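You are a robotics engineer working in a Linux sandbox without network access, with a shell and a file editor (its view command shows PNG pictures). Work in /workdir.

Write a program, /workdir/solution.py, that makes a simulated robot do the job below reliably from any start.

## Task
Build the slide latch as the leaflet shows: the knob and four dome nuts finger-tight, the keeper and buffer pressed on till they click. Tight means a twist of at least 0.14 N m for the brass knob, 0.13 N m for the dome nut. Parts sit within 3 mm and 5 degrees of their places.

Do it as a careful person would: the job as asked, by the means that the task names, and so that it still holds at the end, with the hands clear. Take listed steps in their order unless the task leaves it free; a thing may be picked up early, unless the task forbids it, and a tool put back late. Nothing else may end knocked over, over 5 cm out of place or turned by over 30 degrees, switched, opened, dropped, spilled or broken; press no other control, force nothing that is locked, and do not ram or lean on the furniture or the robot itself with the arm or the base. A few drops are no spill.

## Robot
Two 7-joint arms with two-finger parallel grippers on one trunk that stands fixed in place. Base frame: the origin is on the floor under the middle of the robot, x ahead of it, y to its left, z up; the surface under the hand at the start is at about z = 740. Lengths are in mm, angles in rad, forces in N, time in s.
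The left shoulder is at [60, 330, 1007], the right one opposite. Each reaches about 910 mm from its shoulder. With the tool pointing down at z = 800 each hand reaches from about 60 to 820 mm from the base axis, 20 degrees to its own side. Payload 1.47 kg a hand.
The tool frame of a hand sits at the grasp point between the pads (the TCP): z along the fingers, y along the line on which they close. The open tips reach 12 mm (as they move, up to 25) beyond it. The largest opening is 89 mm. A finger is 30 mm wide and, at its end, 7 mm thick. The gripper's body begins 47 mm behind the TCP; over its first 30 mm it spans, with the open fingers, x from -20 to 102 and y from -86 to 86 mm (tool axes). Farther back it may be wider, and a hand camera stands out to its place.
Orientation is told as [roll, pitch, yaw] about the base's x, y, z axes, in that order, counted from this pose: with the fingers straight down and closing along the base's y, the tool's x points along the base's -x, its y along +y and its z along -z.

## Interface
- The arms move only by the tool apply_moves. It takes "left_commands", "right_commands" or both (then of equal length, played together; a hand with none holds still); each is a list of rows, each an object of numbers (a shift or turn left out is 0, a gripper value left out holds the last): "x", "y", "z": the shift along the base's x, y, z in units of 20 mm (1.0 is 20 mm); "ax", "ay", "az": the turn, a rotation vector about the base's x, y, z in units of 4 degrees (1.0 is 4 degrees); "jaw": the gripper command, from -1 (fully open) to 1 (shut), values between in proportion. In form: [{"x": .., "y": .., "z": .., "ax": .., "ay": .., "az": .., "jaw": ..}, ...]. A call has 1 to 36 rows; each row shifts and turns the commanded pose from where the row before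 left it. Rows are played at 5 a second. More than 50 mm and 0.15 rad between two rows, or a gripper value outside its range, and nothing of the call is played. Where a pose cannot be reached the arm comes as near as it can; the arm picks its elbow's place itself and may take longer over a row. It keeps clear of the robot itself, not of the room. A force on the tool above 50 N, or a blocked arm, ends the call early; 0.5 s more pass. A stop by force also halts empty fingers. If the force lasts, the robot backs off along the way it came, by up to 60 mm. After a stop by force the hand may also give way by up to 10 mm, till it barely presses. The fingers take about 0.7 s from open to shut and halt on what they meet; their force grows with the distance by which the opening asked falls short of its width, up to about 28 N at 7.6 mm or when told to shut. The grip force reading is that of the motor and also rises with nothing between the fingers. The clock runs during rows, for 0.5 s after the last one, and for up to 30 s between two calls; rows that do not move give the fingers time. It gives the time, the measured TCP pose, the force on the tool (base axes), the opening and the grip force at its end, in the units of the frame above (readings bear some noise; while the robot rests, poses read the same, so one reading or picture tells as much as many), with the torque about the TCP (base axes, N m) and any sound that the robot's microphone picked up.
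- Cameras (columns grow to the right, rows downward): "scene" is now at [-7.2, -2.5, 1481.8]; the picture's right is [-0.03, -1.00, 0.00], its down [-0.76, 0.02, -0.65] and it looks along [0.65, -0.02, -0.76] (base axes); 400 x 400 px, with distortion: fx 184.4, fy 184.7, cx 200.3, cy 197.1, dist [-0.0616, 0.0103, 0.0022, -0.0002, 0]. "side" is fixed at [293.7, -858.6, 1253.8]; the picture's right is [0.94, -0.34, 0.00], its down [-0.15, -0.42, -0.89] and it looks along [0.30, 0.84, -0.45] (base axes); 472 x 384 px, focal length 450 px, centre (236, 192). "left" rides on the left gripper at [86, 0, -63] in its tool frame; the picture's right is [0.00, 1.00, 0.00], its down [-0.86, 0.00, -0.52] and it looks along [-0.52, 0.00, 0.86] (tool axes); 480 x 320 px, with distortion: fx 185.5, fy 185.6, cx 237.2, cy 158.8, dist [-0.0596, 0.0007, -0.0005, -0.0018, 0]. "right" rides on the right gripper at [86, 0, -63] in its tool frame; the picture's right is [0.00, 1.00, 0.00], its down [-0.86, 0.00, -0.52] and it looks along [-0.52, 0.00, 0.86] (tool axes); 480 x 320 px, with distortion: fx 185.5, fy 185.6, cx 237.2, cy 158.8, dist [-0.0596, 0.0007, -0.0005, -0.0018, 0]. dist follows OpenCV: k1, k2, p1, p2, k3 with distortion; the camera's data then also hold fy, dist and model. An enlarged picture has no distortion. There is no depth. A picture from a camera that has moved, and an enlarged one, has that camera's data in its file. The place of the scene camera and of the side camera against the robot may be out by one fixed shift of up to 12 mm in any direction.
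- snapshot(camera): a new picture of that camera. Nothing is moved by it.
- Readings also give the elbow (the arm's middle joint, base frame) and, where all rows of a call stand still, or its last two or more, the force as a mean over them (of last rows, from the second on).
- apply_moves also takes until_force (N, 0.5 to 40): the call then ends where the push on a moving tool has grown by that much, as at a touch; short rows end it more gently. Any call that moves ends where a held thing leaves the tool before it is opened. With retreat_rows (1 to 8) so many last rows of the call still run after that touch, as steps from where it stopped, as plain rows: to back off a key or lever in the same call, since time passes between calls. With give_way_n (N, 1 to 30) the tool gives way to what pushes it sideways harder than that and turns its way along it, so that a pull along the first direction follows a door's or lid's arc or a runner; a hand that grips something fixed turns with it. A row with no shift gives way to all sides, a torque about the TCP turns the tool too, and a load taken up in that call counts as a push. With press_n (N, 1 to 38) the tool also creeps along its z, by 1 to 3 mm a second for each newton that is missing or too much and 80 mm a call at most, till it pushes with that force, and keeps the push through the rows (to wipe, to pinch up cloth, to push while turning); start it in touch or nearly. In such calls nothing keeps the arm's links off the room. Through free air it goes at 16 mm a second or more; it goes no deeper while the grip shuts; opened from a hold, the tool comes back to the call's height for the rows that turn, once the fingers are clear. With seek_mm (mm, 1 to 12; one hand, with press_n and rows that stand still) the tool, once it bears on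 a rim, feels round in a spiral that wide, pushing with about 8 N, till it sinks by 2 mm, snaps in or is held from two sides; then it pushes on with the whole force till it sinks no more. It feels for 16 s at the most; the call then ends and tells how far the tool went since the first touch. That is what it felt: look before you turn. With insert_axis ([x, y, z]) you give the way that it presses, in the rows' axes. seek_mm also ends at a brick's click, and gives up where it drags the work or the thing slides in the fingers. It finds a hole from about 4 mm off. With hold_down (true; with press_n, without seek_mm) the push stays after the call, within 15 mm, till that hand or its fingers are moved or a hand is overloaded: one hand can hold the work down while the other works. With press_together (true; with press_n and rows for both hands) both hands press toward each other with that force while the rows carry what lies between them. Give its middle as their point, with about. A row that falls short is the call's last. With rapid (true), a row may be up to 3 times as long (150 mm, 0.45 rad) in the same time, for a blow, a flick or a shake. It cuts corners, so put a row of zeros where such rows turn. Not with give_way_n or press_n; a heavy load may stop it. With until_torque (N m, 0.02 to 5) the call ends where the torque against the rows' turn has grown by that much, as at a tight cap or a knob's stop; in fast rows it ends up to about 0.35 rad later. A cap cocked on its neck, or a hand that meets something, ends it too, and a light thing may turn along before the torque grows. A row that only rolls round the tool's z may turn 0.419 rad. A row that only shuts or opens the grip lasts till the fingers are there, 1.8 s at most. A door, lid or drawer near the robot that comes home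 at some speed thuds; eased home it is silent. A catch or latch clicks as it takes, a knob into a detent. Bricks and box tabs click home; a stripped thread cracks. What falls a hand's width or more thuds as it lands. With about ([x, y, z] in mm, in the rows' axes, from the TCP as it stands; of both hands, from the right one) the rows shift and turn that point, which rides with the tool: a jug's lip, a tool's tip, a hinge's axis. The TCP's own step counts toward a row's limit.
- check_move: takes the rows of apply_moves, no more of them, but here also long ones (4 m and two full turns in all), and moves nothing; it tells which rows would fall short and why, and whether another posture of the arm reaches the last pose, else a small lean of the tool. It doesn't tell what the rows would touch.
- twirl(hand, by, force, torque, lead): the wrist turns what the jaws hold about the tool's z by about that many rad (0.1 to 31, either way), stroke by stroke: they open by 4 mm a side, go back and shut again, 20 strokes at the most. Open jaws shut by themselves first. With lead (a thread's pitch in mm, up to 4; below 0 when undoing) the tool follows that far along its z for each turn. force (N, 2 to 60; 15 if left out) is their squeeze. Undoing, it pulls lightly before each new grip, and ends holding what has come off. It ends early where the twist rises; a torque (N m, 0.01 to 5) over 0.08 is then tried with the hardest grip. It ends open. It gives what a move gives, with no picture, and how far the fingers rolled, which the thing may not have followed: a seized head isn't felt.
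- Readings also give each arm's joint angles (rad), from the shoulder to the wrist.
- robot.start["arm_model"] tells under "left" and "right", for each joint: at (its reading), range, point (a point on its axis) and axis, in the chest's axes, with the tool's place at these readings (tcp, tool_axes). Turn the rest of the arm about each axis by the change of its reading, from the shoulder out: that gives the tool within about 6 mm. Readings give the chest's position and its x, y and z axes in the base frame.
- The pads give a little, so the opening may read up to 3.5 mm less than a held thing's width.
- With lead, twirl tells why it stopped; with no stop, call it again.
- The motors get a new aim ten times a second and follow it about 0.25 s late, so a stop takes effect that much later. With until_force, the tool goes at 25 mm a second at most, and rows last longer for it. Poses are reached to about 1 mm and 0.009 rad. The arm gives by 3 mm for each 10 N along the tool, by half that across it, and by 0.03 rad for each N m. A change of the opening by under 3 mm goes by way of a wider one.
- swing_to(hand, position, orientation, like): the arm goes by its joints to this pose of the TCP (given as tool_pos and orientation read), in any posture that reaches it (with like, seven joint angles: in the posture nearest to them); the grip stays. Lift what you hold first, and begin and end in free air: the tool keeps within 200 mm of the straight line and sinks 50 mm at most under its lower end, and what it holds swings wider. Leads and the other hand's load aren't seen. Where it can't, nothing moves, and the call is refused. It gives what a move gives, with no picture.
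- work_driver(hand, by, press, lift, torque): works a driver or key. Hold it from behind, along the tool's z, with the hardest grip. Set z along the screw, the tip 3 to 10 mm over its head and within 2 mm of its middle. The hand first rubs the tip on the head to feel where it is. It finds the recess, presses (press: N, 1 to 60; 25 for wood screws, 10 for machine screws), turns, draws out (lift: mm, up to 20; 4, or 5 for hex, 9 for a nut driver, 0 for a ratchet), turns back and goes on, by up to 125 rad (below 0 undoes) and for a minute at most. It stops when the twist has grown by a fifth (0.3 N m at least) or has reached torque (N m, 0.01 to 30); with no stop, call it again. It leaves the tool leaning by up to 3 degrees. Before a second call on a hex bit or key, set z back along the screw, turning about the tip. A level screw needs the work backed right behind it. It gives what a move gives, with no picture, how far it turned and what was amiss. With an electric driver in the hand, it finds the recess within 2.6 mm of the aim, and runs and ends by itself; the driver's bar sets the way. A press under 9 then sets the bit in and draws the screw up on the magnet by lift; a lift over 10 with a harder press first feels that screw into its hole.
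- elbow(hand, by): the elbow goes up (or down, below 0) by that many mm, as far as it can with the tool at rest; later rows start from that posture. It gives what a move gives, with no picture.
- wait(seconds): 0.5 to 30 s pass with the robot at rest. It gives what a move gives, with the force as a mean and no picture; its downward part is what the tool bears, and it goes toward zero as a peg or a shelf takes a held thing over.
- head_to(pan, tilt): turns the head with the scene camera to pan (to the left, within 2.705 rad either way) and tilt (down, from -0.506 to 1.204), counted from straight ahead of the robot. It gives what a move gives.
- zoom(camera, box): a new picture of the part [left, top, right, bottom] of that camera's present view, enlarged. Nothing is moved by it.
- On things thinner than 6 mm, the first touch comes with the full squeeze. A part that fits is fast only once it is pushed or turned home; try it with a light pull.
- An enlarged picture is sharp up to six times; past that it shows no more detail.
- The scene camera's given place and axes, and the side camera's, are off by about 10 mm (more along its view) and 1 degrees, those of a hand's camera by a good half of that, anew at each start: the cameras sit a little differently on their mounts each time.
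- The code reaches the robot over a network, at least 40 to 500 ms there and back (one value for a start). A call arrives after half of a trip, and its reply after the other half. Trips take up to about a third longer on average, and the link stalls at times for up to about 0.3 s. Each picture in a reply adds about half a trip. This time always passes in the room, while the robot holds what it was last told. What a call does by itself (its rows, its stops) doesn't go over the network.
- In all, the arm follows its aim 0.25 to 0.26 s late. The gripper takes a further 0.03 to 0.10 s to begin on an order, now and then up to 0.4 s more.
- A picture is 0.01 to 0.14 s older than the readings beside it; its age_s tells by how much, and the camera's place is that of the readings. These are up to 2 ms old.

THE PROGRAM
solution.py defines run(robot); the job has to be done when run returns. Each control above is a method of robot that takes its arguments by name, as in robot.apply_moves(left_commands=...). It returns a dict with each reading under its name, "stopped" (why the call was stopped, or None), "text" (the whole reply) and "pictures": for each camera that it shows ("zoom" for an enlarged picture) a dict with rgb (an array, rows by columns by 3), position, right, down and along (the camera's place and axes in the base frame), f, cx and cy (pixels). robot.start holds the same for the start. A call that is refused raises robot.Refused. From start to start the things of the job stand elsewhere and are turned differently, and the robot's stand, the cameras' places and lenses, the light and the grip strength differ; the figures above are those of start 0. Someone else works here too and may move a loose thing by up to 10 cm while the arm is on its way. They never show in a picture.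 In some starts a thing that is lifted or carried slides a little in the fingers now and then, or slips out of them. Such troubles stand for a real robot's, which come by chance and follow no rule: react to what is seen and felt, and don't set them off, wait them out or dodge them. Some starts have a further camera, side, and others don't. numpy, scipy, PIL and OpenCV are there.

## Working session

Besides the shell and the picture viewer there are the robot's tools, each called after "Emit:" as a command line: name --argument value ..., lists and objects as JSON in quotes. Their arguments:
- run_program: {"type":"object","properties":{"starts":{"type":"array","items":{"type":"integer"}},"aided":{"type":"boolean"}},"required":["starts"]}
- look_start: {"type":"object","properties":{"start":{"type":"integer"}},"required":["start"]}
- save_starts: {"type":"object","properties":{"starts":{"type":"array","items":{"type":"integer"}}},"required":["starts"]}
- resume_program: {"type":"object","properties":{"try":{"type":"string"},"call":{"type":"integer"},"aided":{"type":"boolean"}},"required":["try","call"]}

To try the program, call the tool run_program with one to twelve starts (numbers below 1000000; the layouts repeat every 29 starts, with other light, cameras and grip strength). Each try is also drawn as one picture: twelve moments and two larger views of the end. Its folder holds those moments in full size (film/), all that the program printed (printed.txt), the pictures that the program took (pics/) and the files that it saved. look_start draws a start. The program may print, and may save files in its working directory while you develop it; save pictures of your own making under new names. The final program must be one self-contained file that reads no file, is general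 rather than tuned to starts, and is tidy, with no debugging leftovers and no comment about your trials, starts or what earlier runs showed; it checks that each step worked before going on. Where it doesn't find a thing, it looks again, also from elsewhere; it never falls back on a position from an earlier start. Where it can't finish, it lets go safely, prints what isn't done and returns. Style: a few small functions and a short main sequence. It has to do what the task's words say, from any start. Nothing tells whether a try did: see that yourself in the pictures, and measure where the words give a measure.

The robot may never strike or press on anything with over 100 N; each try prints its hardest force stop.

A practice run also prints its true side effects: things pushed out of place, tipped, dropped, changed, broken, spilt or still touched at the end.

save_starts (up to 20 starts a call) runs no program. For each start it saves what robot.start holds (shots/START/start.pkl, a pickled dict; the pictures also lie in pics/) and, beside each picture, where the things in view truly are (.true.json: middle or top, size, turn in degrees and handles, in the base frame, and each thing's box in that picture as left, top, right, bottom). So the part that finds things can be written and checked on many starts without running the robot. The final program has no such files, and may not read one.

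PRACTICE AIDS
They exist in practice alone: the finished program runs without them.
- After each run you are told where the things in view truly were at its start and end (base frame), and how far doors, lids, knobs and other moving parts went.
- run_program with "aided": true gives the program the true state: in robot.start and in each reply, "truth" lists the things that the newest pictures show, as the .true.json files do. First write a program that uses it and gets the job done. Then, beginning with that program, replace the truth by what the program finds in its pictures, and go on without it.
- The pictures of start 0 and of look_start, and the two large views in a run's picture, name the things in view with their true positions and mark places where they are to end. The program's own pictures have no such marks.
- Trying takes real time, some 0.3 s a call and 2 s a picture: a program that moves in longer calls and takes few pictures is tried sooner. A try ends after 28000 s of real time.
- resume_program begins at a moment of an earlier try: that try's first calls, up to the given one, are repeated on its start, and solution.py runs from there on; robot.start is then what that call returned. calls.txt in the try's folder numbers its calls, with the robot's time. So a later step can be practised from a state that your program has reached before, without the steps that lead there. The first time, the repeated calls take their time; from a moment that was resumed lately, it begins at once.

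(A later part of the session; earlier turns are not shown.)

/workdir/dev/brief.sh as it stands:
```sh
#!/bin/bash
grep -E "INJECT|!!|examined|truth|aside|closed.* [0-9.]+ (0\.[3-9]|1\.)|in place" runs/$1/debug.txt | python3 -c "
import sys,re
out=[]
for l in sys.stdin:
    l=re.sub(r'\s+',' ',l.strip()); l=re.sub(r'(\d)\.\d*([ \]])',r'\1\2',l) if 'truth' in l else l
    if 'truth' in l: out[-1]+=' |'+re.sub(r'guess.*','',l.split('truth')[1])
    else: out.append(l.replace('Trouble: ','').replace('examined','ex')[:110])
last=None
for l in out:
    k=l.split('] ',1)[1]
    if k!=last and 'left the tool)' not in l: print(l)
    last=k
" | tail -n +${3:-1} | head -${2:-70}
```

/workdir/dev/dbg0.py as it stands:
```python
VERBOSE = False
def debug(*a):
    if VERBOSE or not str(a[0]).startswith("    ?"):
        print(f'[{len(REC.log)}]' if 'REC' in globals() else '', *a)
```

```bash
cd /workdir; for s in 127 126 130; do echo == $s; dev/brief.sh 041_start$s 70; done
```

```text
== 127
[133] INJECT slide bar [606. 19. 822.] lean 0.15
[151] ex slide bar 0.81 [637.86 18.68 788.44] tilt 90 | [638.0, 19.0, 789] tilt 89 yaw 95 
[160] aside [495.2 9.99] drop 6.4 tilt 0 54 hand 0.63
[181] ex slide bar 0.02 [577.48 -15.8 763.16] tilt 60 | [487.0, 10.0, 748] tilt 0 yaw 90 
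[191] ex slide bar 0.27 [672.25 27.17 757.6 ] tilt 94 | [487.0, 10.0, 748] tilt 0 yaw 90 
[200] ex slide bar 0.38 [580.97 83.78 760.34] tilt 179 | [487.0, 10.0, 748] tilt 0 yaw 90 
[203] in place liner 0.96 [-0.21 0.14 0. ]
[208] in place liner 0.6 [ 1.2 -4.06 0. ]
[218] ex slide bar 0.93 [486.84 10.71 747.29] tilt 0 | [487.0, 10.0, 748] tilt 0 yaw 90 
[254] INJECT guide [624. 65. 818.] lean 0.0
[275] ex guide 0.84 [622.74 47.73 799.06] tilt 91 | [623.0, 48.0, 799] tilt 91 yaw 17 
[279] closed 79.8 80 1.1 0.48 WaistGrip
[281] aside [495.2 9.99] drop 0.2 tilt 0 0 hand 1.1
[302] ex guide 0.91 [496.1 9.99 750.44] tilt 0 | [496.0, 10.0, 751] tilt 0 yaw -45 
[338] ex guide 0.45 [625.66 64.48 785.64] tilt 0 | [626.0, 64.0, 786] tilt 0 yaw -90 
[347] ex guide 0.4 [625.68 64.6 785.66] tilt 1 | [626.0, 64.0, 786] tilt 0 yaw -90 
[357] ex guide 0.51 [641.25 -38.76 823.15] tilt 131 | [626.0, 64.0, 786] tilt 0 yaw -90 
[415] ex guide 0.95 [599.78 314.65 750.82] tilt 0 | [600.0, 315.0, 751] tilt 0 yaw -123 
[434] INJECT guide [607. 220. 786.] lean 0.0
[454] ex guide 0.94 [606.47 221.18 750.75] tilt 0 | [606.0, 221.0, 751] tilt 0 yaw -117 
[466] !! the left hand did not get where it should (stopped in row 14 (left hand): the held thing left the too
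[483] ex guide 0.95 [649.53 225.82 750.85] tilt 179 | [650.0, 226.0, 751] tilt 180 yaw 60 
[489] aside [487.42 17.77] drop 4.5 tilt 90 104 hand 1.18
[510] ex guide 0.88 [493.13 12.31 752.42] tilt 90 | [493.0, 12.0, 752] tilt 90 yaw 139 
[514] closed 79.9 80 1.3 0.26 WaistGrip
[514] aside [495.2 9.99] drop 1.9 tilt 0 14 hand 1.05
[531] ex guide 0.9 [494.42 10.33 750.55] tilt 1 | [495.0, 10.0, 751] tilt 0 yaw -45 
[575] INJECT dome nut [654. 65. 818.] lean 0.0
[594] ex dome nut 0.92 [652.94 65. 813.52] tilt 1 | [653.0, 65.0, 813] tilt 0 yaw -89 
[665] ex dome nut 0.86 [ 585.22 -309.28 749.11] tilt 1 | [585.0, -309.0, 749] tilt 0 yaw 74 
[677] INJECT dome nut [652. -25. 820.] lean 0.0
[698] ex dome nut 0.92 [653. -25.02 813.36] tilt 1 | [653.0, -25.0, 813] tilt 0 yaw 120 
[776] ex dome nut 0.83 [ 523.48 -134.07 749.35] tilt 2 | [524.0, -134.0, 749] tilt 0 yaw -174 
[791] INJECT dome nut [549. -64. 807.] lean 0.0
[813] ex dome nut 0.85 [ 609.67 -154.42 749.14] tilt 1 | [610.0, -154.0, 749] tilt 0 yaw 95 
[894] ex dome nut 0.36 [653.2 65.09 796.54] tilt 178 | [653.0, 65.0, 806] tilt 0 yaw 14 
[904] ex dome nut 0.52 [636.05 -18.85 805.33] tilt 100 | [653.0, -25.0, 806] tilt 0 yaw -135 
[916] ex dome nut 0.23 [600.22 69.72 803.77] tilt 126 | [597.0, 65.0, 806] tilt 0 yaw -166 
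[927] ex dome nut 0.83 [ 553.03 -111.26 747.91] tilt 90 | [553.0, -111.0, 748] tilt 90 yaw 31 
[932] closed 19.5 18.5 1.6 0.04 WaistGrip
[932] aside [495.2 0.61] drop -1.9 tilt 90 90 hand 0.03
[952] ex dome nut 0.91 [495.98 9.19 748.11] tilt 91 | [496.0, 9.0, 748] tilt 90 yaw 90 
[957] closed 19.6 18.5 1.4 0.18 WaistGrip
[957] aside [495.2 9.99] drop 3.9 tilt 0 14 hand 1.15
[976] ex dome nut 0.9 [492.57 10.61 749.21] tilt 1 | [493.0, 11.0, 749] tilt 0 yaw 179 
[991] INJECT dome nut [582. -20. 822.] lean 0.6
[1012] ex dome nut 0.88 [502.45 61.99 749.13] tilt 1 | [502.0, 62.0, 749] tilt 0 yaw -147 
[1083] in place slide bar 0.9 [-0.26 0.34 0. ]
[1096] INJECT knob [590. -42. 833.] lean 0.0
[1111] in place slide bar 0.92 [-0.5 -0.42 0. ]
[1121] ex knob 0.33 [631.96 -19.92 815.9 ] tilt 14 | [437.0, -141.0, 754] tilt 86 yaw 6 
[1131] ex knob 0.44 [617.12 58.85 819.88] tilt 161 | [437.0, -141.0, 754] tilt 86 yaw 6 
[1140] ex knob 0.11 [660.01 72.54 757.42] tilt 96 | [437.0, -141.0, 754] tilt 86 yaw 6 
[1202] ex knob 0.94 [ 436.82 -140.53 753.44] tilt 85 | [437.0, -141.0, 754] tilt 86 yaw 6 
[1210] closed 29.4 30 1.2 0.29 WaistGrip
[1210] aside [495.2 9.99] drop -4.0 tilt 0 0 hand 1.2
[1222] in place slide bar 0.9 [-0.46 0.09 0. ]
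[1231] ex knob 0.97 [495.19 9.43 760.1 ] tilt 0 | [495.0, 9.0, 760] tilt 0 yaw 12 
[1291] in place slide bar 0.77 [1.72 0.36 0. ]
[1313] INJECT buffer [592. 149. 802.] lean 0.3
[1334] ex buffer 0.94 [618.39 124.6 784.52] tilt 90 | [618.0, 125.0, 785] tilt 90 yaw 148 
[1341] aside [495.2 9.99] drop 13.1 tilt 0 14 hand 0.65
[1360] ex buffer 0.91 [491.35 33.83 749.51] tilt 89 | [491.0, 33.0, 750] tilt 90 yaw -175 
[1367] closed 19.6 20 1.5 0.31 WaistGrip
[1367] aside [495.2 9.99] drop 7.0 tilt 0 14 hand 1.25
[1387] ex buffer 0.96 [491.77 9.45 749.28] tilt 0 | [492.0, 9.0, 749] tilt 0 yaw 31 
[1437] INJECT keeper [ 657. -132. 801.] lean 0.6
[1459] ex keeper 0.82 [ 672.42 -200.79 751.06] tilt 179 | [672.0, -201.0, 751] tilt 180 yaw -86 
[1465] aside [484.2 9.99] drop 1.1 tilt 90 104 hand 1.18
[1483] ex keeper 0.92 [488.92 9.33 756.87] tilt 91 | [489.0, 9.0, 757] tilt 90 yaw -180 
== 126
[76] INJECT liner [579. 60. 803.] lean 0.6
[96] ex liner 0.95 [666.35 -35.74 748.05] tilt 0 | [666.0, -36.0, 748] tilt 0 yaw -107 
[134] ex liner 0.96 [637.4 87.77 747.54] tilt 0 | [638.0, 88.0, 748] tilt 0 yaw 73 
[143] aside [444.87 -60. ] drop -1.4 tilt 0 0 hand 0.0
[162] ex liner 0.96 [444.68 -58.94 747.76] tilt 1 | [445.0, -59.0, 748] tilt 0 yaw 135 
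[203] INJECT slide bar [575. -80. 800.] lean 0.15
[224] ex slide bar 0.88 [575.49 -78.38 784.79] tilt 2 | [576.0, -78.0, 785] tilt 0 yaw 90 
[242] INJECT guide [560. 34. 806.] lean 0.0
[265] ex guide 0.91 [511.93 7.68 773.61] tilt 37 | [512.0, 8.0, 773] tilt 37 yaw -123 
[272] aside [444.87 -40. ] drop -4.0 tilt 0 0 hand 0.5
[273] !! the left hand did not get where it should (stopped in row 23 (left hand): the held thing left the too
[291] ex guide 0.96 [459.3 -29.41 751.5 ] tilt 1 | [459.0, -29.0, 751] tilt 0 yaw -60 
[331] ex guide 0.96 [425.35 179.97 751.11] tilt 0 | [425.0, 180.0, 751] tilt 0 yaw 80 
[345] INJECT guide [525. -22. 823.] lean 0.6
[366] ex guide 0.91 [473.17 -6.14 752.45] tilt 90 | [473.0, -6.0, 752] tilt 90 yaw 9 
[371] closed 79.8 80 1.2 0.37 WaistGrip
[371] aside [444.87 -40. ] drop 2.8 tilt 0 0 hand 1.2
[389] ex guide 0.95 [445.51 -40.49 751.38] tilt 1 | [446.0, -41.0, 751] tilt 0 yaw 1 
[435] INJECT dome nut [ 522. -112. 822.] lean 0.0
[455] ex dome nut 0.91 [ 408.06 -195.7 750.16] tilt 1 | [408.0, -196.0, 749] tilt 0 yaw 142 
[524] ex dome nut 0.86 [ 638.69 -364.02 749.76] tilt 1 | [639.0, -364.0, 749] tilt 0 yaw -12 
[538] INJECT dome nut [ 604. -125. 819.] lean 0.0
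[559] ex dome nut 0.86 [ 603.13 -124.85 813.76] tilt 1 | [603.0, -125.0, 813] tilt 0 yaw -9 
[628] ex dome nut 0.86 [ 678.68 -325.62 750.02] tilt 0 | [679.0, -326.0, 749] tilt 0 yaw -169 
[642] INJECT dome nut [ 584. -117. 833.] lean 0.3
[713] ex dome nut 0.91 [ 417.53 -106.28 749.99] tilt 1 | [418.0, -106.0, 749] tilt 0 yaw -167 
[778] ex dome nut 0.93 [727.7 -31.3 749.16] tilt 123 | [728.0, -31.0, 749] tilt 122 yaw 23 
[784] closed 0.0 19.6 0.6 0.6 Pinch
[784] !! the fingers missed the dome nut.
[802] ex dome nut 0.93 [728.89 -27.83 749.21] tilt 121 | [729.0, -28.0, 749] tilt 121 yaw -16 
[808] closed 0.0 20.1 0.6 0.6 Pinch
[808] !! the fingers missed the dome nut.
[826] ex dome nut 0.92 [729.02 -27.89 749.59] tilt 122 | [729.0, -28.0, 749] tilt 121 yaw -16 
[833] closed 0.0 20.6 0.6 0.59 Pinch
[833] !! the fingers missed the dome nut.
[849] ex dome nut 0.9 [730.68 -29. 748.61] tilt 101 | [731.0, -29.0, 748] tilt 101 yaw -3 
[853] closed 0.0 19.7 0.6 0.6 Pinch
[853] !! the fingers missed the dome nut.
[871] ex dome nut 0.89 [732.85 -29.28 748.51] tilt 102 | [733.0, -29.0, 748] tilt 101 yaw 5 
[878] closed 0.0 20.1 0.6 0.6 Pinch
[878] !! the fingers missed the dome nut.
[896] ex dome nut 0.91 [732.77 -29.41 748.83] tilt 102 | [733.0, -29.0, 748] tilt 101 yaw 5 
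[905] closed 0.0 20.4 0.6 0.61 Pinch
[905] !! the fingers missed the dome nut.
[922] ex dome nut 0.87 [732.75 -29.62 748.8 ] tilt 102 | [733.0, -29.0, 748] tilt 101 yaw 5 
[927] closed 0.0 20.1 0.6 0.61 Pinch
[927] !! the fingers missed the dome nut.
[946] ex dome nut 0.88 [733.66 -30.57 748.83] tilt 101 | [734.0, -31.0, 748] tilt 101 yaw 10 
[953] closed 0.1 20.8 0.6 0.6 Pinch
[953] !! the fingers missed the dome nut.
[970] ex dome nut 0.9 [733.65 -30.43 748.84] tilt 101 | [734.0, -31.0, 748] tilt 101 yaw 10 
[976] closed 0.3 20.4 0.6 0.6 Pinch
[976] !! the fingers missed the dome nut.
[995] ex dome nut 0.89 [733.51 -30.63 748.39] tilt 101 | [734.0, -31.0, 748] tilt 101 yaw 10 
[1004] closed 0.2 20.4 0.6 0.61 Pinch
[1004] !! the fingers missed the dome nut.
[1021] ex dome nut 0.89 [733.58 -30.34 748.98] tilt 101 | [734.0, -31.0, 748] tilt 101 yaw 10 
[1027] closed 0.2 20.8 0.6 0.59 Pinch
[1027] !! the fingers missed the dome nut.
[1045] ex dome nut 0.91 [733.47 -30.58 748.73] tilt 101 | [734.0, -31.0, 748] tilt 101 yaw 10 
[1050] !! the fingers missed the dome nut.
[1054] !! Stopped, since the dome nut could not be fitted. Not fitted: dome nut, knob, buffer, keeper.
[1059] !! RESULT ['dome nut', 'knob', 'buffer', 'keeper'] worst 99 t 2425.5
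[1059] !! calls 1059 pictures 218 real s 2884
== 130
[100] INJECT liner [573. -75. 787.] lean 0.0
[122] ex liner 0.78 [574.95 -74.68 779.63] tilt 0 | [575.0, -75.0, 780] tilt 0 yaw -90 
[142] INJECT slide bar [556. -31. 822.] lean 0.15
[163] ex slide bar 0.87 [578.83 -16.25 783.74] tilt 155 | [579.0, -16.0, 784] tilt 155 yaw 92 
[172] aside [421.4 -18.48] drop 0.4 tilt 141 152 hand 0.86
[192] ex slide bar 0.18 [531.94 -64.85 762.18] tilt 77 | [424.0, -17.0, 748] tilt 141 yaw 134 
[202] ex slide bar 0.06 [541.69 -31.27 770.12] tilt 148 | [424.0, -17.0, 748] tilt 141 yaw 134 
[211] ex slide bar 0.31 [620.3 34.59 763.41] tilt 24 | [424.0, -17.0, 748] tilt 141 yaw 134 
[214] in place liner 0.79 [ 0.09 -3.04 0. ]
[219] in place liner 0.8 [ 0.88 5.12 -0.01]
[228] ex slide bar 0.89 [424.63 -16.9 747.93] tilt 143 | [424.0, -17.0, 748] tilt 141 yaw 134 
[235] closed 10.1 10 0.1 0.34 WaistGrip
[235] aside [424.9 -14.98] drop 11.6 tilt 0 54 hand 0.63
[255] ex slide bar 0.45 [542.27 -24.8 766.09] tilt 178 | [431.0, -9.0, 751] tilt 90 yaw 135 
[265] ex slide bar 0.25 [542.82 23.6 759.39] tilt 8 | [431.0, -9.0, 751] tilt 90 yaw 135 
[274] ex slide bar 0.22 [619.86 19.86 760.39] tilt 81 | [431.0, -9.0, 751] tilt 90 yaw 135 
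[277] in place liner 0.81 [ 0.42 -2.71 0. ]
[282] in place liner 0.76 [ 1.01 4.44 -0.01]
[291] ex slide bar 0.78 [430.74 -9.2 750.8 ] tilt 90 | [431.0, -9.0, 751] tilt 90 yaw 135 
[297] aside [424.9 -14.98] drop 6.4 tilt 0 54 hand 0.63
[317] ex slide bar 0.19 [621.5 -73.17 757.79] tilt 92 | [421.0, -18.0, 748] tilt 0 yaw 136 
[327] ex slide bar 0.45 [529.73 24.11 759.1 ] tilt 170 | [421.0, -18.0, 748] tilt 0 yaw 136 
[336] ex slide bar 0.36 [618.38 32.33 762.21] tilt 179 | [421.0, -18.0, 748] tilt 0 yaw 136 
[339] in place liner 0.77 [ 0.31 -2.58 0. ]
[344] in place liner 0.78 [ 1.27 4.38 -0.01]
[353] ex slide bar 0.84 [421.01 -18.11 746.89] tilt 1 | [421.0, -18.0, 748] tilt 0 yaw 136 
[403] INJECT guide [547. 116. 803.] lean 0.3
[423] ex guide 0.94 [575.66 177.28 750.95] tilt 180 | [576.0, 177.0, 751] tilt 180 yaw -90 
[429] aside [437.12 -7.2 ] drop 4.5 tilt 90 104 hand 1.18
[449] ex guide 0.97 [434.55 87.52 751.16] tilt 0 | [435.0, 87.0, 751] tilt 0 yaw 92 
[488] ex guide 0.88 [440.37 -10.89 752.16] tilt 89 | [440.0, -11.0, 752] tilt 90 yaw 135 
[494] closed 79.7 80 1.4 0.16 WaistGrip
[494] aside [444.9 -14.98] drop 3.0 tilt 0 14 hand 1.15
[513] ex guide 0.94 [444.34 -13.76 751.15] tilt 1 | [444.0, -14.0, 751] tilt 0 yaw 135 
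[527] INJECT guide [546. -62. 822.] lean 0.0
[545] ex guide 0.13 [574.72 -74.56 774.48] tilt 91 | [574.0, 15.0, 786] tilt 0 yaw 89 
[555] ex guide 0.39 [574.38 14.98 786.22] tilt 1 | [574.0, 15.0, 786] tilt 0 yaw 89 
[564] ex guide 0.41 [573.9 14.94 786.23] tilt 0 | [574.0, 15.0, 786] tilt 0 yaw 89 
[575] ex guide 0.94 [470.39 -30.71 750.72] tilt 179 | [471.0, -31.0, 751] tilt 180 yaw -39 
[580] aside [433.9 -14.98] drop 4.6 tilt 90 90 hand 0.53
[598] ex guide 0.16 [574.1 -37.86 773.95] tilt 87 | [574.0, 15.0, 786] tilt 0 yaw 89 
[608] ex guide 0.4 [574.17 14.76 786.1 ] tilt 1 | [574.0, 15.0, 786] tilt 0 yaw 89 
[619] ex guide 0.95 [472.31 -19.03 750.69] tilt 179 | [472.0, -19.0, 751] tilt 180 yaw 169 
[626] aside [437.12 -7.2 ] drop 4.5 tilt 90 104 hand 1.18
[645] ex guide 0.92 [441.58 -12.41 752.12] tilt 90 | [442.0, -12.0, 752] tilt 90 yaw 135 
[651] closed 79.9 80 1.3 0.27 WaistGrip
[651] aside [444.9 -14.98] drop 5.4 tilt 0 14 hand 1.05
[668] ex guide 0.94 [443.5 -14.28 751.14] tilt 1 | [443.0, -14.0, 751] tilt 0 yaw -44 
[682] !! the left hand did not get where it should (stopped in row 14 (left hand): the held thing left the too
[702] ex guide 0.1 [576.43 -56.68 772.22] tilt 16 | [574.0, 15.0, 786] tilt 0 yaw 89 
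[712] ex guide 0.42 [574.31 14.86 786.07] tilt 1 | [574.0, 15.0, 786] tilt 0 yaw 89 
[723] ex guide 0.91 [489.19 -38.06 751.18] tilt 1 | [489.0, -38.0, 751] tilt 0 yaw -18 
[826] INJECT dome nut [ 577. -102. 822.] lean 0.0
[844] ex dome nut 0.89 [ 602.45 -114.62 782.72] tilt 100 | [602.0, -115.0, 783] tilt 100 yaw 150 
[851] !! the part left the fingers.
[870] ex dome nut 0.93 [ 599.85 -106.73 783.33] tilt 90 | [600.0, -107.0, 783] tilt 90 yaw 65 
[877] closed 0.0 21.9 0.3 0.3 Pinch
[877] !! the fingers missed the dome nut.
[894] ex dome nut 0.92 [ 599.4 -101.53 783.48] tilt 90 | [599.0, -102.0, 783] tilt 90 yaw 92 
[899] !! the fingers missed the dome nut.
[917] ex dome nut 0.92 [ 599.39 -100.94 783.46] tilt 90 | [599.0, -101.0, 783] tilt 90 yaw 90 
[922] !! the fingers missed the dome nut.
[940] ex dome nut 0.89 [ 599.49 -101.18 783.35] tilt 89 | [599.0, -101.0, 783] tilt 90 yaw 90 
[947] !! the fingers missed the dome nut.
[964] ex dome nut 0.94 [ 599.4 -101.01 783.59] tilt 90 | [599.0, -101.0, 783] tilt 90 yaw 90 
[969] closed 0.0 20.5 0.6 0.6 Pinch
[969] !! the fingers missed the dome nut.
[988] ex dome nut 0.9 [ 599.35 -101.04 783.46] tilt 90 | [599.0, -101.0, 783] tilt 90 yaw 90 
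[996] closed 0.0 21.2 0.6 0.6 Pinch
[996] !! the fingers missed the dome nut.
```

```bash
cd /workdir; cat dev/inject.py dev/i1.py; cat dev/res.py; cat dev/dbg1.py | head -80
```

```text
_play = Arm.play
_INJ = {}
def _inject_play(self, steps, **options):
    import sys
    f = sys._getframe(2)
    if not (self.load and not options and f.f_code.co_name == 'travel' and len(steps) > 2 and self.load.part.upright):
        return _play(self, steps, **options)
    bench = f.f_locals['bench']; kind = self.load.part.kind
    if 'rng' not in _INJ:
        s = REC.start; _INJ['rng'] = np.random.default_rng(int(abs(s['left_tool_pos'][0]*977+s['right_tool_pos'][1]*131)) + SEED)
    rng = _INJ['rng']; step = bench.todo[0]
    if step in _INJ: return _play(self, steps, **options)
    _INJ[step] = True
    if rng.random() > CHANCE[kind.name]: return _play(self, steps, **options)
    k = int(rng.integers(2, len(steps) + 1))
    over = [i + 1 for i, p in enumerate(steps) if (np.abs((inv(bench.base) @ p @ self.load.hold)[:2, 3]) < (162, 66)).all()]
    if over and rng.random() < OVER_BASE: k = int(rng.choice(over))
    _play(self, steps[:k])
    s = rng.choice(LEANS if kind is not BAR else [0, 0.15, -0.15])
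    pts = np.vstack([hand_points(round(self.load.width + 14)), carry(self.load.hold, lattice(kind.bounds, 6))])
    t = turned(self.pose, self.load.pose[:3, 3], s * self.pose[:3, 1])
    if kind is BAR: t = turned(t, self.load.pose[:3, 3], rng.choice(BAR_ROLLS) * t[:3, 0])
    H = Room(bench).wide
    while clearance(H, t, pts) < 8: t = raised(t, 3)
    if s or kind is BAR:
        if self.stretch(t) < REACH:
            _play(self, self.path(raised(self.pose, max(0, t[2, 3] - self.pose[2, 3]) + 1), 20)); _play(self, self.path(t, 20))
    v = shift_between(steps[k - 1], steps[k]) * (1, 1, 0) / 20 if k < len(steps) else np.zeros(3)
    row = dict(x=float(v[0]), y=float(v[1]), z=0.0)
    debug('INJECT', kind.name, self.load.pose[:3, 3].round(), 'lean', s)
    self.link.call('apply_moves', **{f'{self.side}_commands': [dict(row, jaw=1 - 2 * min(89, self.load.width + 16) / 89), row]})
    _play(self, self.path(raised(self.pose, 15), 20) + [0])
    return 'the held thing left the tool'
Arm.play = _inject_play
SEED = 4; LEANS = [0, 0, 0.3, 0.6, -0.45]; BAR_ROLLS = [0, 0, 0, 1.3]; OVER_BASE = 0.85
CHANCE = {'liner': 0.6, 'slide bar': 1, 'guide': 0.8, 'dome nut': 0.6, 'knob': 0.6, 'buffer': 0.6, 'keeper': 0.7}
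_set_up = set_up
def set_up(arms):
    for a in arms: a.move(raised(a.pose, 60)); a.untangle()
    bench = _set_up(arms)
    for i in range(PREBUILT): bench.built[i] = Part(STEPS[i][0], bench.base @ STEPS[i][1])
    bench.mishaps[bench.wanted] = [np.array(LOST)]
    del STEPS[UPTO:]
    return bench
VERBOSE = True
_DBG = None
def debug(*a):
    global _DBG
    if _DBG is None: _DBG = open('debug.txt', 'w', buffering=1)
    print(f'[{len(REC.log)}]' if 'REC' in globals() else '', *a, file=_DBG)
_print = print
def print(*a, **k):
    if 'file' in k: return _print(*a, **k)
    debug('!!', *a)
    if not str(a[0]).startswith('Trouble'): _print(*a, **k)
NAMES={'liner':'nylon liner','slide bar':'slide bar','guide':'bolt guide','dome nut':'dome nut','knob':'brass knob','buffer':'rubber buffer','keeper':'brass keeper'}
def truth():
    return next(r for n,_,r in REC.log[::-1] if n=='zoom').get('truth',[])
_examine = examine
def examine(arms, bench, part):
    import time
    t0 = time.time(); guess = part.middle
    found = _examine(arms, bench, part)
    T = [t for t in truth() if t['name'] == NAMES[part.kind.name]]
    if T:
        t = min(T, key=lambda t: norm(t['centre'] - part.middle))
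        debug('    truth', t['centre'], 'tilt', t['tilt'], 'yaw', t['yaw'], 'guess', guess.round(), f'{time.time()-t0:.0f}s')
    return found
_set_up0 = set_up
def set_up(arms):
    global BENCH, ARMS
    ARMS = arms; BENCH = _set_up0(arms); return BENCH
_run0 = run
def run(robot):
    _run0(robot)
    arms, bench = ARMS, BENCH
    try:
        overview(arms, bench); T = truth(); bad = []; park(arms[0], bench); park(arms[1], bench); worst = 0
        for (kind, seat), z in zip(STEPS, (780,780,785,786,786,806,806,806,806,807,784,786)):
            p = (bench.base @ seat)[:2, 3]
            d = min([norm(t['centre'][:2] - p) for t in T if t['name'] == NAMES[kind.name] and abs(t['centre'][2] - z) < 1.6 and t['tilt'] < 4], default=99)
            worst = max(worst, d)
            if d > 2.5: bad.append(kind.name)
        print('RESULT', 'ok' if not bad else bad, 'worst', round(worst, 1), 't', arms[0].link.state['clock'])
    except Trouble as e: print('RESULT unknown', e)
```

```bash
cd /workdir; sed -n 1,75p runs/041_start127/debug.txt | cut -c1-260; ls runs/041_start127
```

```text
[19] calibrated right 5 0.98 [-2.02 -3.09  1.69 -3.69  7.36 -0.68 -0.99 -1.87 -0.27  5.59]
[37] calibrated left 5 0.96 [ 1.14  4.18  4.64 -5.14  2.36  3.59 -0.04 -0.15  0.    0.04]
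[37] base [625.2   19.99 774.73] -1.9294215107377166
[56] survey [('liner', 410, -128), ('knob', 484, -238), ('dome nut', 522, -135), ('slide bar', 460, 23), ('dome nut', 546, -50), ('dome nut', 585, -310), ('dome nut', 610, -155), ('keeper', 698, -190), ('liner', 412, 132), ('buffer', 496, 191), ('guide', 424, 
[56] STEP 0 liner round 1 t 126.0
[61]   changes []
[64]   spot liner left [412.06 131.96] 0.96 [ 0.23 -0.01] 0.01 tilt 0 cost 0.6
[67]   spot liner left [412.11 131.85] 0.96 [ 0.05 -0.11] -0.0 tilt 0 cost 0.6
[71]   closed 24.2 24 0 0.01 Grip
[73]   taken 24.2 23.7 0.96 [ 0.61 -0.13  0.38]
[76]   in hand 0.93 0.96 [-0.02  0.02 -0.13] [-0.1   5.3   0.09]
[78]   lower 5 [-0.21  0.13  0.39] [ 0.8 -0.1  1.1] []
[82]   seen 0.96 [-0.52 -0.11 -0.32] [-1.01 -2.53  1.72]
[82] STEP 1 liner round 1 t 180.6
[87]   changes []
[91]   spot liner right [ 410.24 -127.75] 0.95 [ 0.29 -0.07] -0.01 tilt 0 cost 0.4
[94]   spot liner right [ 410.34 -127.85] 0.96 [ 0.1 -0.1] 0.0 tilt 0 cost 0.4
[98]   closed 23.8 24 0 0.0 Grip
[100]   taken 23.8 24.0 0.94 [-0.45 -0.19  0.38]
[103]   in hand 0.91 0.94 [ 0.03 -0.    0.14] [ 0.07  6.35 -0.04]
[108]   lower 5 [0.81 0.3  0.03] [0.3 0.1 1.1] []
[112]   seen 0.96 [ 0.46 -0.04 -0.29] [-1.45 -2.91 -5.26]
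[112] STEP 2 slide bar round 1 t 234.1
[117]   changes []
[120]   spot slide bar left [459.32  23.62] 0.88 [-0.79  0.22] 0.01 tilt 0 cost 0.5
[123]   spot slide bar left [459.51  23.77] 0.83 [0.2  0.15] -0.0 tilt 0 cost 0.5
[128]   closed 21.9 22 0 0.01 Grip
[130]   taken 21.9 23.5 0.84 [-0.37  0.16 -0.3 ]
[133] INJECT slide bar [606.  19. 822.] lean 0.15
[135] !! Trouble: the left hand did not get where it should (the held thing left the tool).
[135] STEP 2 slide bar round 2 t 280.4
[142]   changes [[633.  11. 787.]]
[151]     ? rest 1.32 0.81 [637.86  18.68 788.44] 90
[151]     ? rest 1.3 0.79 [637.9   18.78 788.52] 90
[151]     ? rest 1.2 0.64 [635.63  17.85 789.72] 108
[151]     ? rest 1.19 0.64 [635.62  17.86 789.74] 108
[151]     ? rest 1.19 0.63 [635.62  17.87 789.75] 108
[151]     ? rest 1.17 0.68 [632.    18.5  788.36] 90
[151]   examined slide bar 0.81 [637.86  18.68 788.44] tilt 90
[151]     truth [638.0, 19.0, 789.0] tilt 89 yaw 95.0 guess [633.  11. 783.] 294s
[158]   closed 9.3 10 -0.1 0.08 WaistGrip
[159]   pull False [ 0.5 -0.5  8.3] [ 0.2  0.3 -2.9] []
[160]   aside [495.2    9.99] drop 6.4 tilt 0 54 hand 0.63
[166] STEP 2 slide bar round 3 t 382.5
[171]   changes [[625. -24. 787.]
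 [639.  66. 787.]
 [612.  64. 787.]]
[181]     ? rest 0.67 0.02 [577.48 -15.8  763.16] 60
[181]     ? rest 0.64 -0.01 [676.78 -19.37 763.37] 88
[181]     ? rest 0.61 0.07 [627.06 -31.3  766.99] 9
[181]     ? rest 0.58 0.04 [626.56 -31.33 767.22] 9
[181]     ? rest 0.53 -0.07 [586.88 -32.31 762.95] 47
[181]     ? rest 0.47 0.4 [596.07 -32.33 757.26] 10
[181]   examined slide bar 0.02 [577.48 -15.8  763.16] tilt 60
[181]     truth [487.0, 10.0, 748.0] tilt 0 yaw 90.0 guess [625. -24. 783.] 462s
[191]     ? rest 1.08 0.27 [672.25  27.17 757.6 ] 94
[191]     ? rest 1.05 0.22 [674.75  50.56 761.32] 97
[191]     ? rest 1.05 0.22 [674.74  50.54 761.34] 97
[191]     ? rest 1.02 0.4 [658.78  25.19 763.96] 168
[191]     ? rest 1.0 0.38 [657.4   72.84 750.97] 16
[191]     ? rest 0.93 0.31 [655.81  74.77 755.48] 9
[191]   examined slide bar 0.27 [672.25  27.17 757.6 ] tilt 94
[191]     truth [487.0, 10.0, 748.0] tilt 0 yaw 90.0 guess [639.  66. 783.] 342s
[200]     ? rest 1.16 0.38 [580.97  83.78 760.34] 179
[200]     ? rest 1.05 0.22 [581.88  55.26 762.18] 75
[200]     ? rest 1.04 0.21 [581.88  55.27 762.17] 75
[200]     ? rest 1.04 0.2 [577.   64.6 761.6] 105
[200]     ? rest 1.02 0.37 [652.89  71.37 759.4 ] 13
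[200]     ? rest 1.01 0.19 [581.8   73.83 762.02] 75
[200]   examined slide bar 0.38 [580.97  83.78 760.34] tilt 179
[200]     truth [487.0, 10.0, 748.0] tilt 0 yaw 90.0 guess [612.  64. 783.] 225s
[203]   in place liner 0.96 [-0.21  0.14  0.  ]
[208]   in place liner 0.6 [ 1.2  -4.06  0.  ]
[218]     ? rest 1.64 0.93 [486.84  10.71 747.29] 0
[218]     ? rest 1.64 0.92 [486.84  10.7  747.29] 0
calls.txt
debug.txt
film
film.png
log.pkl
pics
printed.txt
solution.py
views.pkl
```

```bash
cd /workdir; cat dev/showviews.py; cat dev/events.py; sed -n 75,100p runs/041_start127/debug.txt | cut -c1-200
```

```text
import sys; sys.path.insert(0,'/workdir/dev')
from load import *
exec(source(9))
K={k.name:k for k in KINDS}
V={v.meta['n']:v for v in logged(sys.argv[1],View)}
ims=[]
for n in map(int,sys.argv[2:]):
    v=V[min(V,key=lambda m:abs(m-n))]; m=v.meta
    ims.append(overlay(v,K[m['kind']].shape if m['kind'] else None,m['pose'],f"{m['n']} {m['who']} {m['side']}"))
sheet(ims,min(3,len(ims)),scale=0.9)
"""Examine events of injection runs, as offline test cases."""
import re, pickle, glob, os
def extract(run, G):
    from load import logged
    V=[v for v in logged(run,G['View']) if v.meta['who']=='look_around']
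    lines=open(f'/workdir/runs/{run}/debug.txt').read().split('\n'); out=[]; step=0
    for i,l in enumerate(lines):
        m=re.match(r'\[\d+\] STEP (\d+)',l)
        if m: step=int(m.group(1))
        m=re.match(r'\[(\d+)\]\s+truth \[(.*?)\] tilt (\d+) yaw (\S+)',l)
        if m:
            n=int(m.group(1)); vs=[v for v in V if n-9<v.meta['n']<=n and (v.meta['pose']==[w for w in V if w.meta['n']<=n][-1].meta['pose']).all()]
            out.append(dict(run=run,n=n,step=step,kind=vs[0].meta['kind'],guess=vs[0].meta['pose'],base=vs[0].meta['base'],centre=eval(m.group(2)),tilt=int(m.group(3)),yaw=float(m.group(4)),
                views=[(v.rgb.round().astype('uint8'),v.focal,v.centre,v.camera,v.screens) for v in vs]))
    os.makedirs('/workdir/dev/data',exist_ok=True)
    pickle.dump(out,open(f'/workdir/dev/data/{run}.pkl','wb')); return out
def cases(G, pattern='*'):
    import numpy as np
    K={k.name:k for k in G['KINDS']}
    for f in sorted(glob.glob(f'/workdir/dev/data/{pattern}.pkl')):
        for e in pickle.load(open(f,'rb')):
            B=G['Bench'](e['base'])
            for i in range(e['step']): B.built[i]=G['Part'](G['STEPS'][i][0],e['base']@G['STEPS'][i][1])
            yield e,B,G['Part'](K[e['kind']],e['guess']),[G['View'](v[0].astype(np.float32),*v[1:]) for v in e['views']]
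if __name__=='__main__':
    import sys; sys.path.insert(0,'/workdir/dev')
    from load import *
    exec(source(9))
    for d in sorted(glob.glob(f'/workdir/runs/{sys.argv[1]}*')): print(d,len(extract(d.split('/')[-1],globals())))
[218]     ? rest 1.64 0.92 [486.84  10.7  747.29] 0
[218]     ? rest 1.64 0.92 [486.75  10.63 747.15] 1
[218]     ? rest 1.64 0.92 [486.75  10.63 747.15] 1
[218]     ? rest 1.37 0.38 [486.88  11.07 739.97] 175
[218]     ? rest 1.37 0.38 [486.88  11.07 739.97] 175
[218]   examined slide bar 0.93 [486.84  10.71 747.29] tilt 0
[218]     truth [487.0, 10.0, 748.0] tilt 0 yaw 90.0 guess [495.  10. 748.] 132s
[221]   spot slide bar left [486.86  10.75] 0.89 [0.07 0.07] 0.0 tilt 0 cost 0.6
[224]   spot slide bar left [486.85  10.75] 0.78 [-0.02  0.01] -0.01 tilt 0 cost 0.6
[227]   closed 22.0 22 0 0.0 Grip
[229]   taken 22.0 24.2 0.84 [ 0.19 -0.12  0.1 ]
[232]   in hand 0.84 0.84 [ 0.07 -0.02  0.08] [-0.04 -0.89 -1.39]
[236]   lower 5 [ 0.9   0.54 -0.51] [ 0.4  0.3 -1.8] []
[240]   seen 0.89 [ 0.43  0.47 -0.78] [11.94  1.06  4.46]
[240] STEP 3 guide round 1 t 670.9
[243]   changes []
[246]   spot guide left [423.58 334.32] 0.96 [-0.35  0.3 ] -0.0 tilt 0 cost 0.5
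[249]   spot guide left [423.64 334.48] 0.91 [0.06 0.16] 0.0 tilt 0 cost 0.5
[251]   closed 24.0 24 0 0.01 Grip
[253]   taken 24.0 23.9 0.94 [ 0.42 -0.13  1.28]
[254] INJECT guide [624.  65. 818.] lean 0.0
[256] !! Trouble: the left hand did not get where it should (the held thing left the tool).
[256] STEP 3 guide round 2 t 706.0
[266]   changes [[619.  36. 787.]
 [647.  57. 787.]
 [605.  55. 787.]]
```

```bash
cd /workdir; python3 dev/showviews.py 041_start127 117 142 171 203 208 240
```

```text
(no output)
```

View /tmp/m.png

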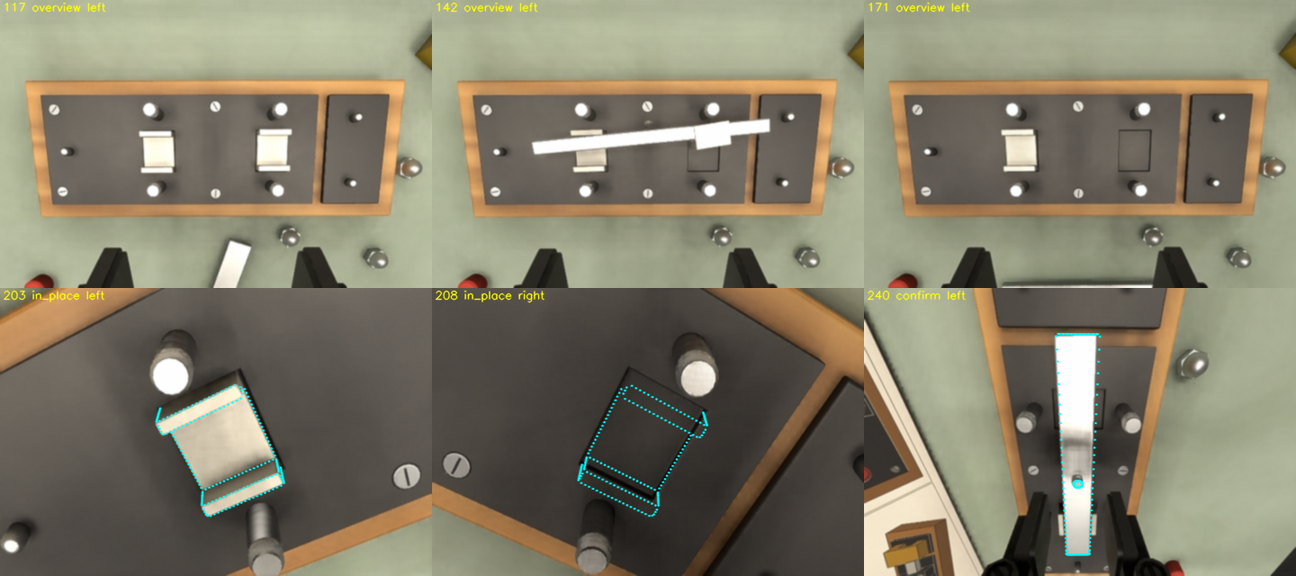

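```bash
cd /workdir; python3 dev/showviews.py 041_start130 182 214 219 277 282 365; grep -h "in place liner" runs/0[23]*/debug.txt runs/041*/debug.txt | cut -c1-80 | awk '{print $5, $6,$7,$8,$9}' | sort | head -70
```

```text
0.6 [ 1.2 -4.06 0.
0.76 [ 1.01 4.44 -0.01]
0.77 [ 0.31 -2.58 0.
0.78 [ 1.27 4.38 -0.01]
0.79 [ 0.09 -3.04 0.
0.8 [ 0.88 5.12 -0.01]
0.81 [ 0.42 -2.71 0.
0.94 [ 0.75 -0.75 0.
0.94 [-0.13 -0.86 0. ]
0.94 [0.6 0.29 0. ]
0.95 [0.51 0.39 0. ]
0.95 [0.54 0.29 0. ]
0.96 [-0.21 0.14 0. ]
0.96 [-0.44 -0.62 0. ]
0.96 [0.5 0.66 0. ]
0.97 [ 0.3 -0.24 0.
0.97 [ 0.36 -0.35 0.
0.97 [ 0.4 -0.12 0.
0.97 [ 0.43 -0.26 0.
0.97 [ 0.51 -0.44 0.
0.97 [-0.43 -0.27 0. ]
0.97 [-0.45 0.1 0. ]
```

View /tmp/m.png

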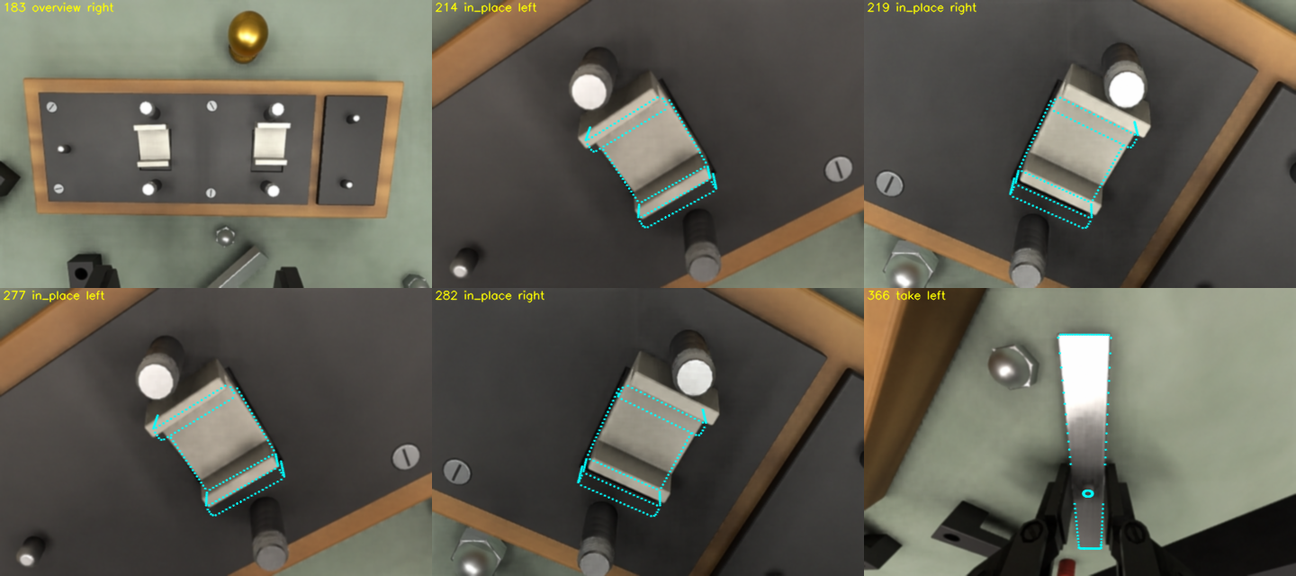

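```bash
cd /workdir; cat dev/load.py dev/debug.py dev/ed.py; cat dev/t_rescue.py; nproc; free -g
```

```text
import glob, pickle, sys
import numpy as np
from PIL import Image
np.set_printoptions(precision=2, suppress=True, linewidth=200)
def source(upto=9):
    return ''.join(open(f).read() for f in sorted(glob.glob('/workdir/dev/src/*.py')) if int(f.split('/')[-1][0])<=upto)
def views(run, View):
    d,truth,b = pickle.load(open(f'/workdir/runs/{run}/views.pkl','rb')); out={}
    for k,vs in d.items():
        out[k]=[]
        for s in vs:
            v=View.__new__(View); v.__dict__.update(s); v.rgb=v.rgb.astype(np.float32); out[k].append(v)
    return out,truth,b
def sheet(ims, cols, path='/tmp/m.png', scale=1):
    ims=[np.clip(i,0,255).astype(np.uint8) for i in ims]
    ims=[np.dstack([i]*3) if i.ndim==2 else i for i in ims]
    h=max(i.shape[0] for i in ims); w=max(i.shape[1] for i in ims)
    W=np.zeros((h*((len(ims)+cols-1)//cols),w*cols,3),np.uint8)
    for k,i in enumerate(ims): W[(k//cols)*h:(k//cols)*h+i.shape[0],(k%cols)*w:(k%cols)*w+i.shape[1]]=i
    im=Image.fromarray(W)
    if scale!=1: im=im.resize((int(im.width*scale),int(im.height*scale)),Image.LANCZOS)
    im.save(path)
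def overlay(v, shape, pose, text=''):
    import cv2
    im=np.clip(v.rgb,0,255).astype(np.uint8).copy()
    if shape is not None:
        for p in v.contour(shape,pose)[1]: cv2.circle(im,(int(p[0]*16),int(p[1]*16)),10,(0,255,255),-1,cv2.LINE_AA,4)
    cv2.putText(im,text,(3,12),0,0.42,(255,255,0),1,cv2.LINE_AA)
    return im
def logged(run, View):
    """Views logged by the harness, with their pictures."""
    import cv2
    out=[]
    files=sorted(glob.glob(f'/workdir/runs/{run}/pics/*_zoom.png'),key=lambda f:int(f.split('/')[-1].split('_')[0]))
    S=pickle.load(open(f'/workdir/runs/{run}/views.pkl','rb'))
    for s,f in zip(S,files[len(files)-len(S):]):
        rgb=np.array(Image.open(f).convert('RGB'))
        v=View(cv2.GaussianBlur(rgb.astype(np.float32),(0,0),0.8),s['focal'],s['centre'],s['camera'],s['screens']); v.meta=s; out.append(v)
    return out
# ================================================================ development harness
import pickle as _pickle, time as _time, traceback as _tb, copy as _copy
np.set_printoptions(precision=2, suppress=True, linewidth=200)


class Recorder:
    def __init__(self, robot):
        self._r = robot; self.start = robot.start; self.Refused = robot.Refused; self.log = []
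        if 'left' not in (self.start.get('pictures') or {}):
            lens = dict(f=185.5, cx=237.2, cy=158.8, dist=[-0.06, 0.0007], rgb=np.zeros((320, 480, 3), np.uint8))
            self.start = dict(self.start, pictures=dict(left=lens, right=lens))

    def __getattr__(self, name):
        def call(**kw):
            try:
                reply = getattr(self._r, name)(**kw)
            except self._r.Refused as e:
                self.log.append((name, kw, str(e)))
                raise
            self.log.append((name, kw, dict(reply, pictures={k: dict(p, rgb=None) for k, p in (reply.get('pictures') or {}).items()})))
            return reply
        return call


_run = run
_VIEWS = []
_look = Arm.look


def _logged_look(self, points, screens=()):
    import sys
    v = _look(self, points, screens)
    f = sys._getframe(1); L = f.f_locals
    part = L.get('part')
    _VIEWS.append(dict(n=len(REC.log), side=self.side, who=f.f_code.co_name, focal=v.focal, centre=v.centre, camera=v.camera,
                       screens=v.screens, tool=self.pose, opening=self.opening, kind=part and part.kind.name, pose=part and part.pose.copy(),
                       base=L['bench'].base if 'bench' in L else None))
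    return v


Arm.look = _logged_look


def run(robot):
    global REC
    REC = rec = Recorder(robot)
    t0 = _time.time()
    try:
        _run(rec)
    except Exception:
        _tb.print_exc(file=__import__('sys').stdout)
    finally:
        if type(robot).__name__ != 'Replay':
            _pickle.dump((robot.start, rec.log), open('log.pkl', 'wb'))
            _pickle.dump(_VIEWS, open('views.pkl', 'wb'))
        print('calls', len(rec.log), 'pictures', sum(n == 'zoom' for n, _, _ in rec.log), 'real s', round(_time.time() - t0))
def edit(p, *pairs):
    p='/workdir/dev/src/'+p; s=open(p).read()
    for a,b in pairs:
        if isinstance(a,tuple):
            i=s.index(a[0]); j=s.index(a[1],i) if a[1] else len(s); s=s[:i]+b+s[j:]
        else:
            assert a in s,(p,a); s=s.replace(a,b)
    open(p,'w').write(s)
import sys,time; sys.path.insert(0,'/workdir/dev')
from load import *
exec(source(9)); exec(open('/workdir/dev/dbg0.py').read())
class Fake: start={"left_width":0,"right_width":0}
arms=Link(Fake()).arms
rng=np.random.default_rng(int(sys.argv[1]))
for kind in [k for k in KINDS if k.name in sys.argv[3].split(",") or sys.argv[3]=="all"]:
  for rest in kind.rests:
    name=round(np.degrees(tilt_of(rest)))
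    for rep in range(int(sys.argv[2])):
        base=frame(rng.choice([525,625,725]),rng.choice([-130,-30,20]),PLATE_Z,-PI/2); B=Bench(base)
        B.table[on_map([820,0])[1]:on_map([300,0])[1],150:1250]=True
        k=[i for i,s in enumerate(STEPS) if s[0] is kind][0]
        for i in range(k): B.built[i]=Part(STEPS[i][0],base@STEPS[i][1])
        while True:
            x,y=rng.uniform(380,780),rng.uniform(-330,300)
            if abs(x-base[0,3])>60+kind.size/2 or abs(y-base[1,3])>155+kind.size/2: break
        part=Part(kind,kind.lying(frame(yaw=rng.uniform(-PI,PI))@rest,x,y,TABLE_Z)); B.add(part)
        s=f"{kind.name} {name} at {x:.0f},{y:.0f}:"; t=time.time()
        try:
          for i in range(5):
            p=plan_pick(arms,Room(B,part),part,B.seat(kind)); g=p.grip
            if g is None: s+=' NO GRIP'; break
            tool=part.pose@g.pose
            s+=f" [{g.arm.side[0]} w{g.handle.width} hand {tilt_of(tool@DOWN):.2f} d{getattr(g,'depth','-')} a{g.aside:.0f} k{getattr(g,'askew',0)} c{p.cost:.1f} det{p.detours}"
            if not p.detours: s+=']'; break
            B.forget(part); L=Load(part,g)
            place,tl=plan_spot(arms,B,L); s+=f" -> tilt {np.degrees(tilt_of(place)):.0f}/{np.degrees(tilt_of(tl@L.hold)):.0f} hand {tilt_of(tl@DOWN):.2f} drop {np.vstack(Part(kind,tl@L.hold).solids)[:,2].min()-TABLE_Z:.1f}]"
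            part.pose=place; B.add(part)
        except Trouble as e: s+=f' TROUBLE {e}'
        print(s,f'{time.time()-t:.0f}s',flush=True)
2
               total        used        free      shared  buff/cache   available
Mem:               3           0           3           0           0           3
Swap:              0           0           0
```

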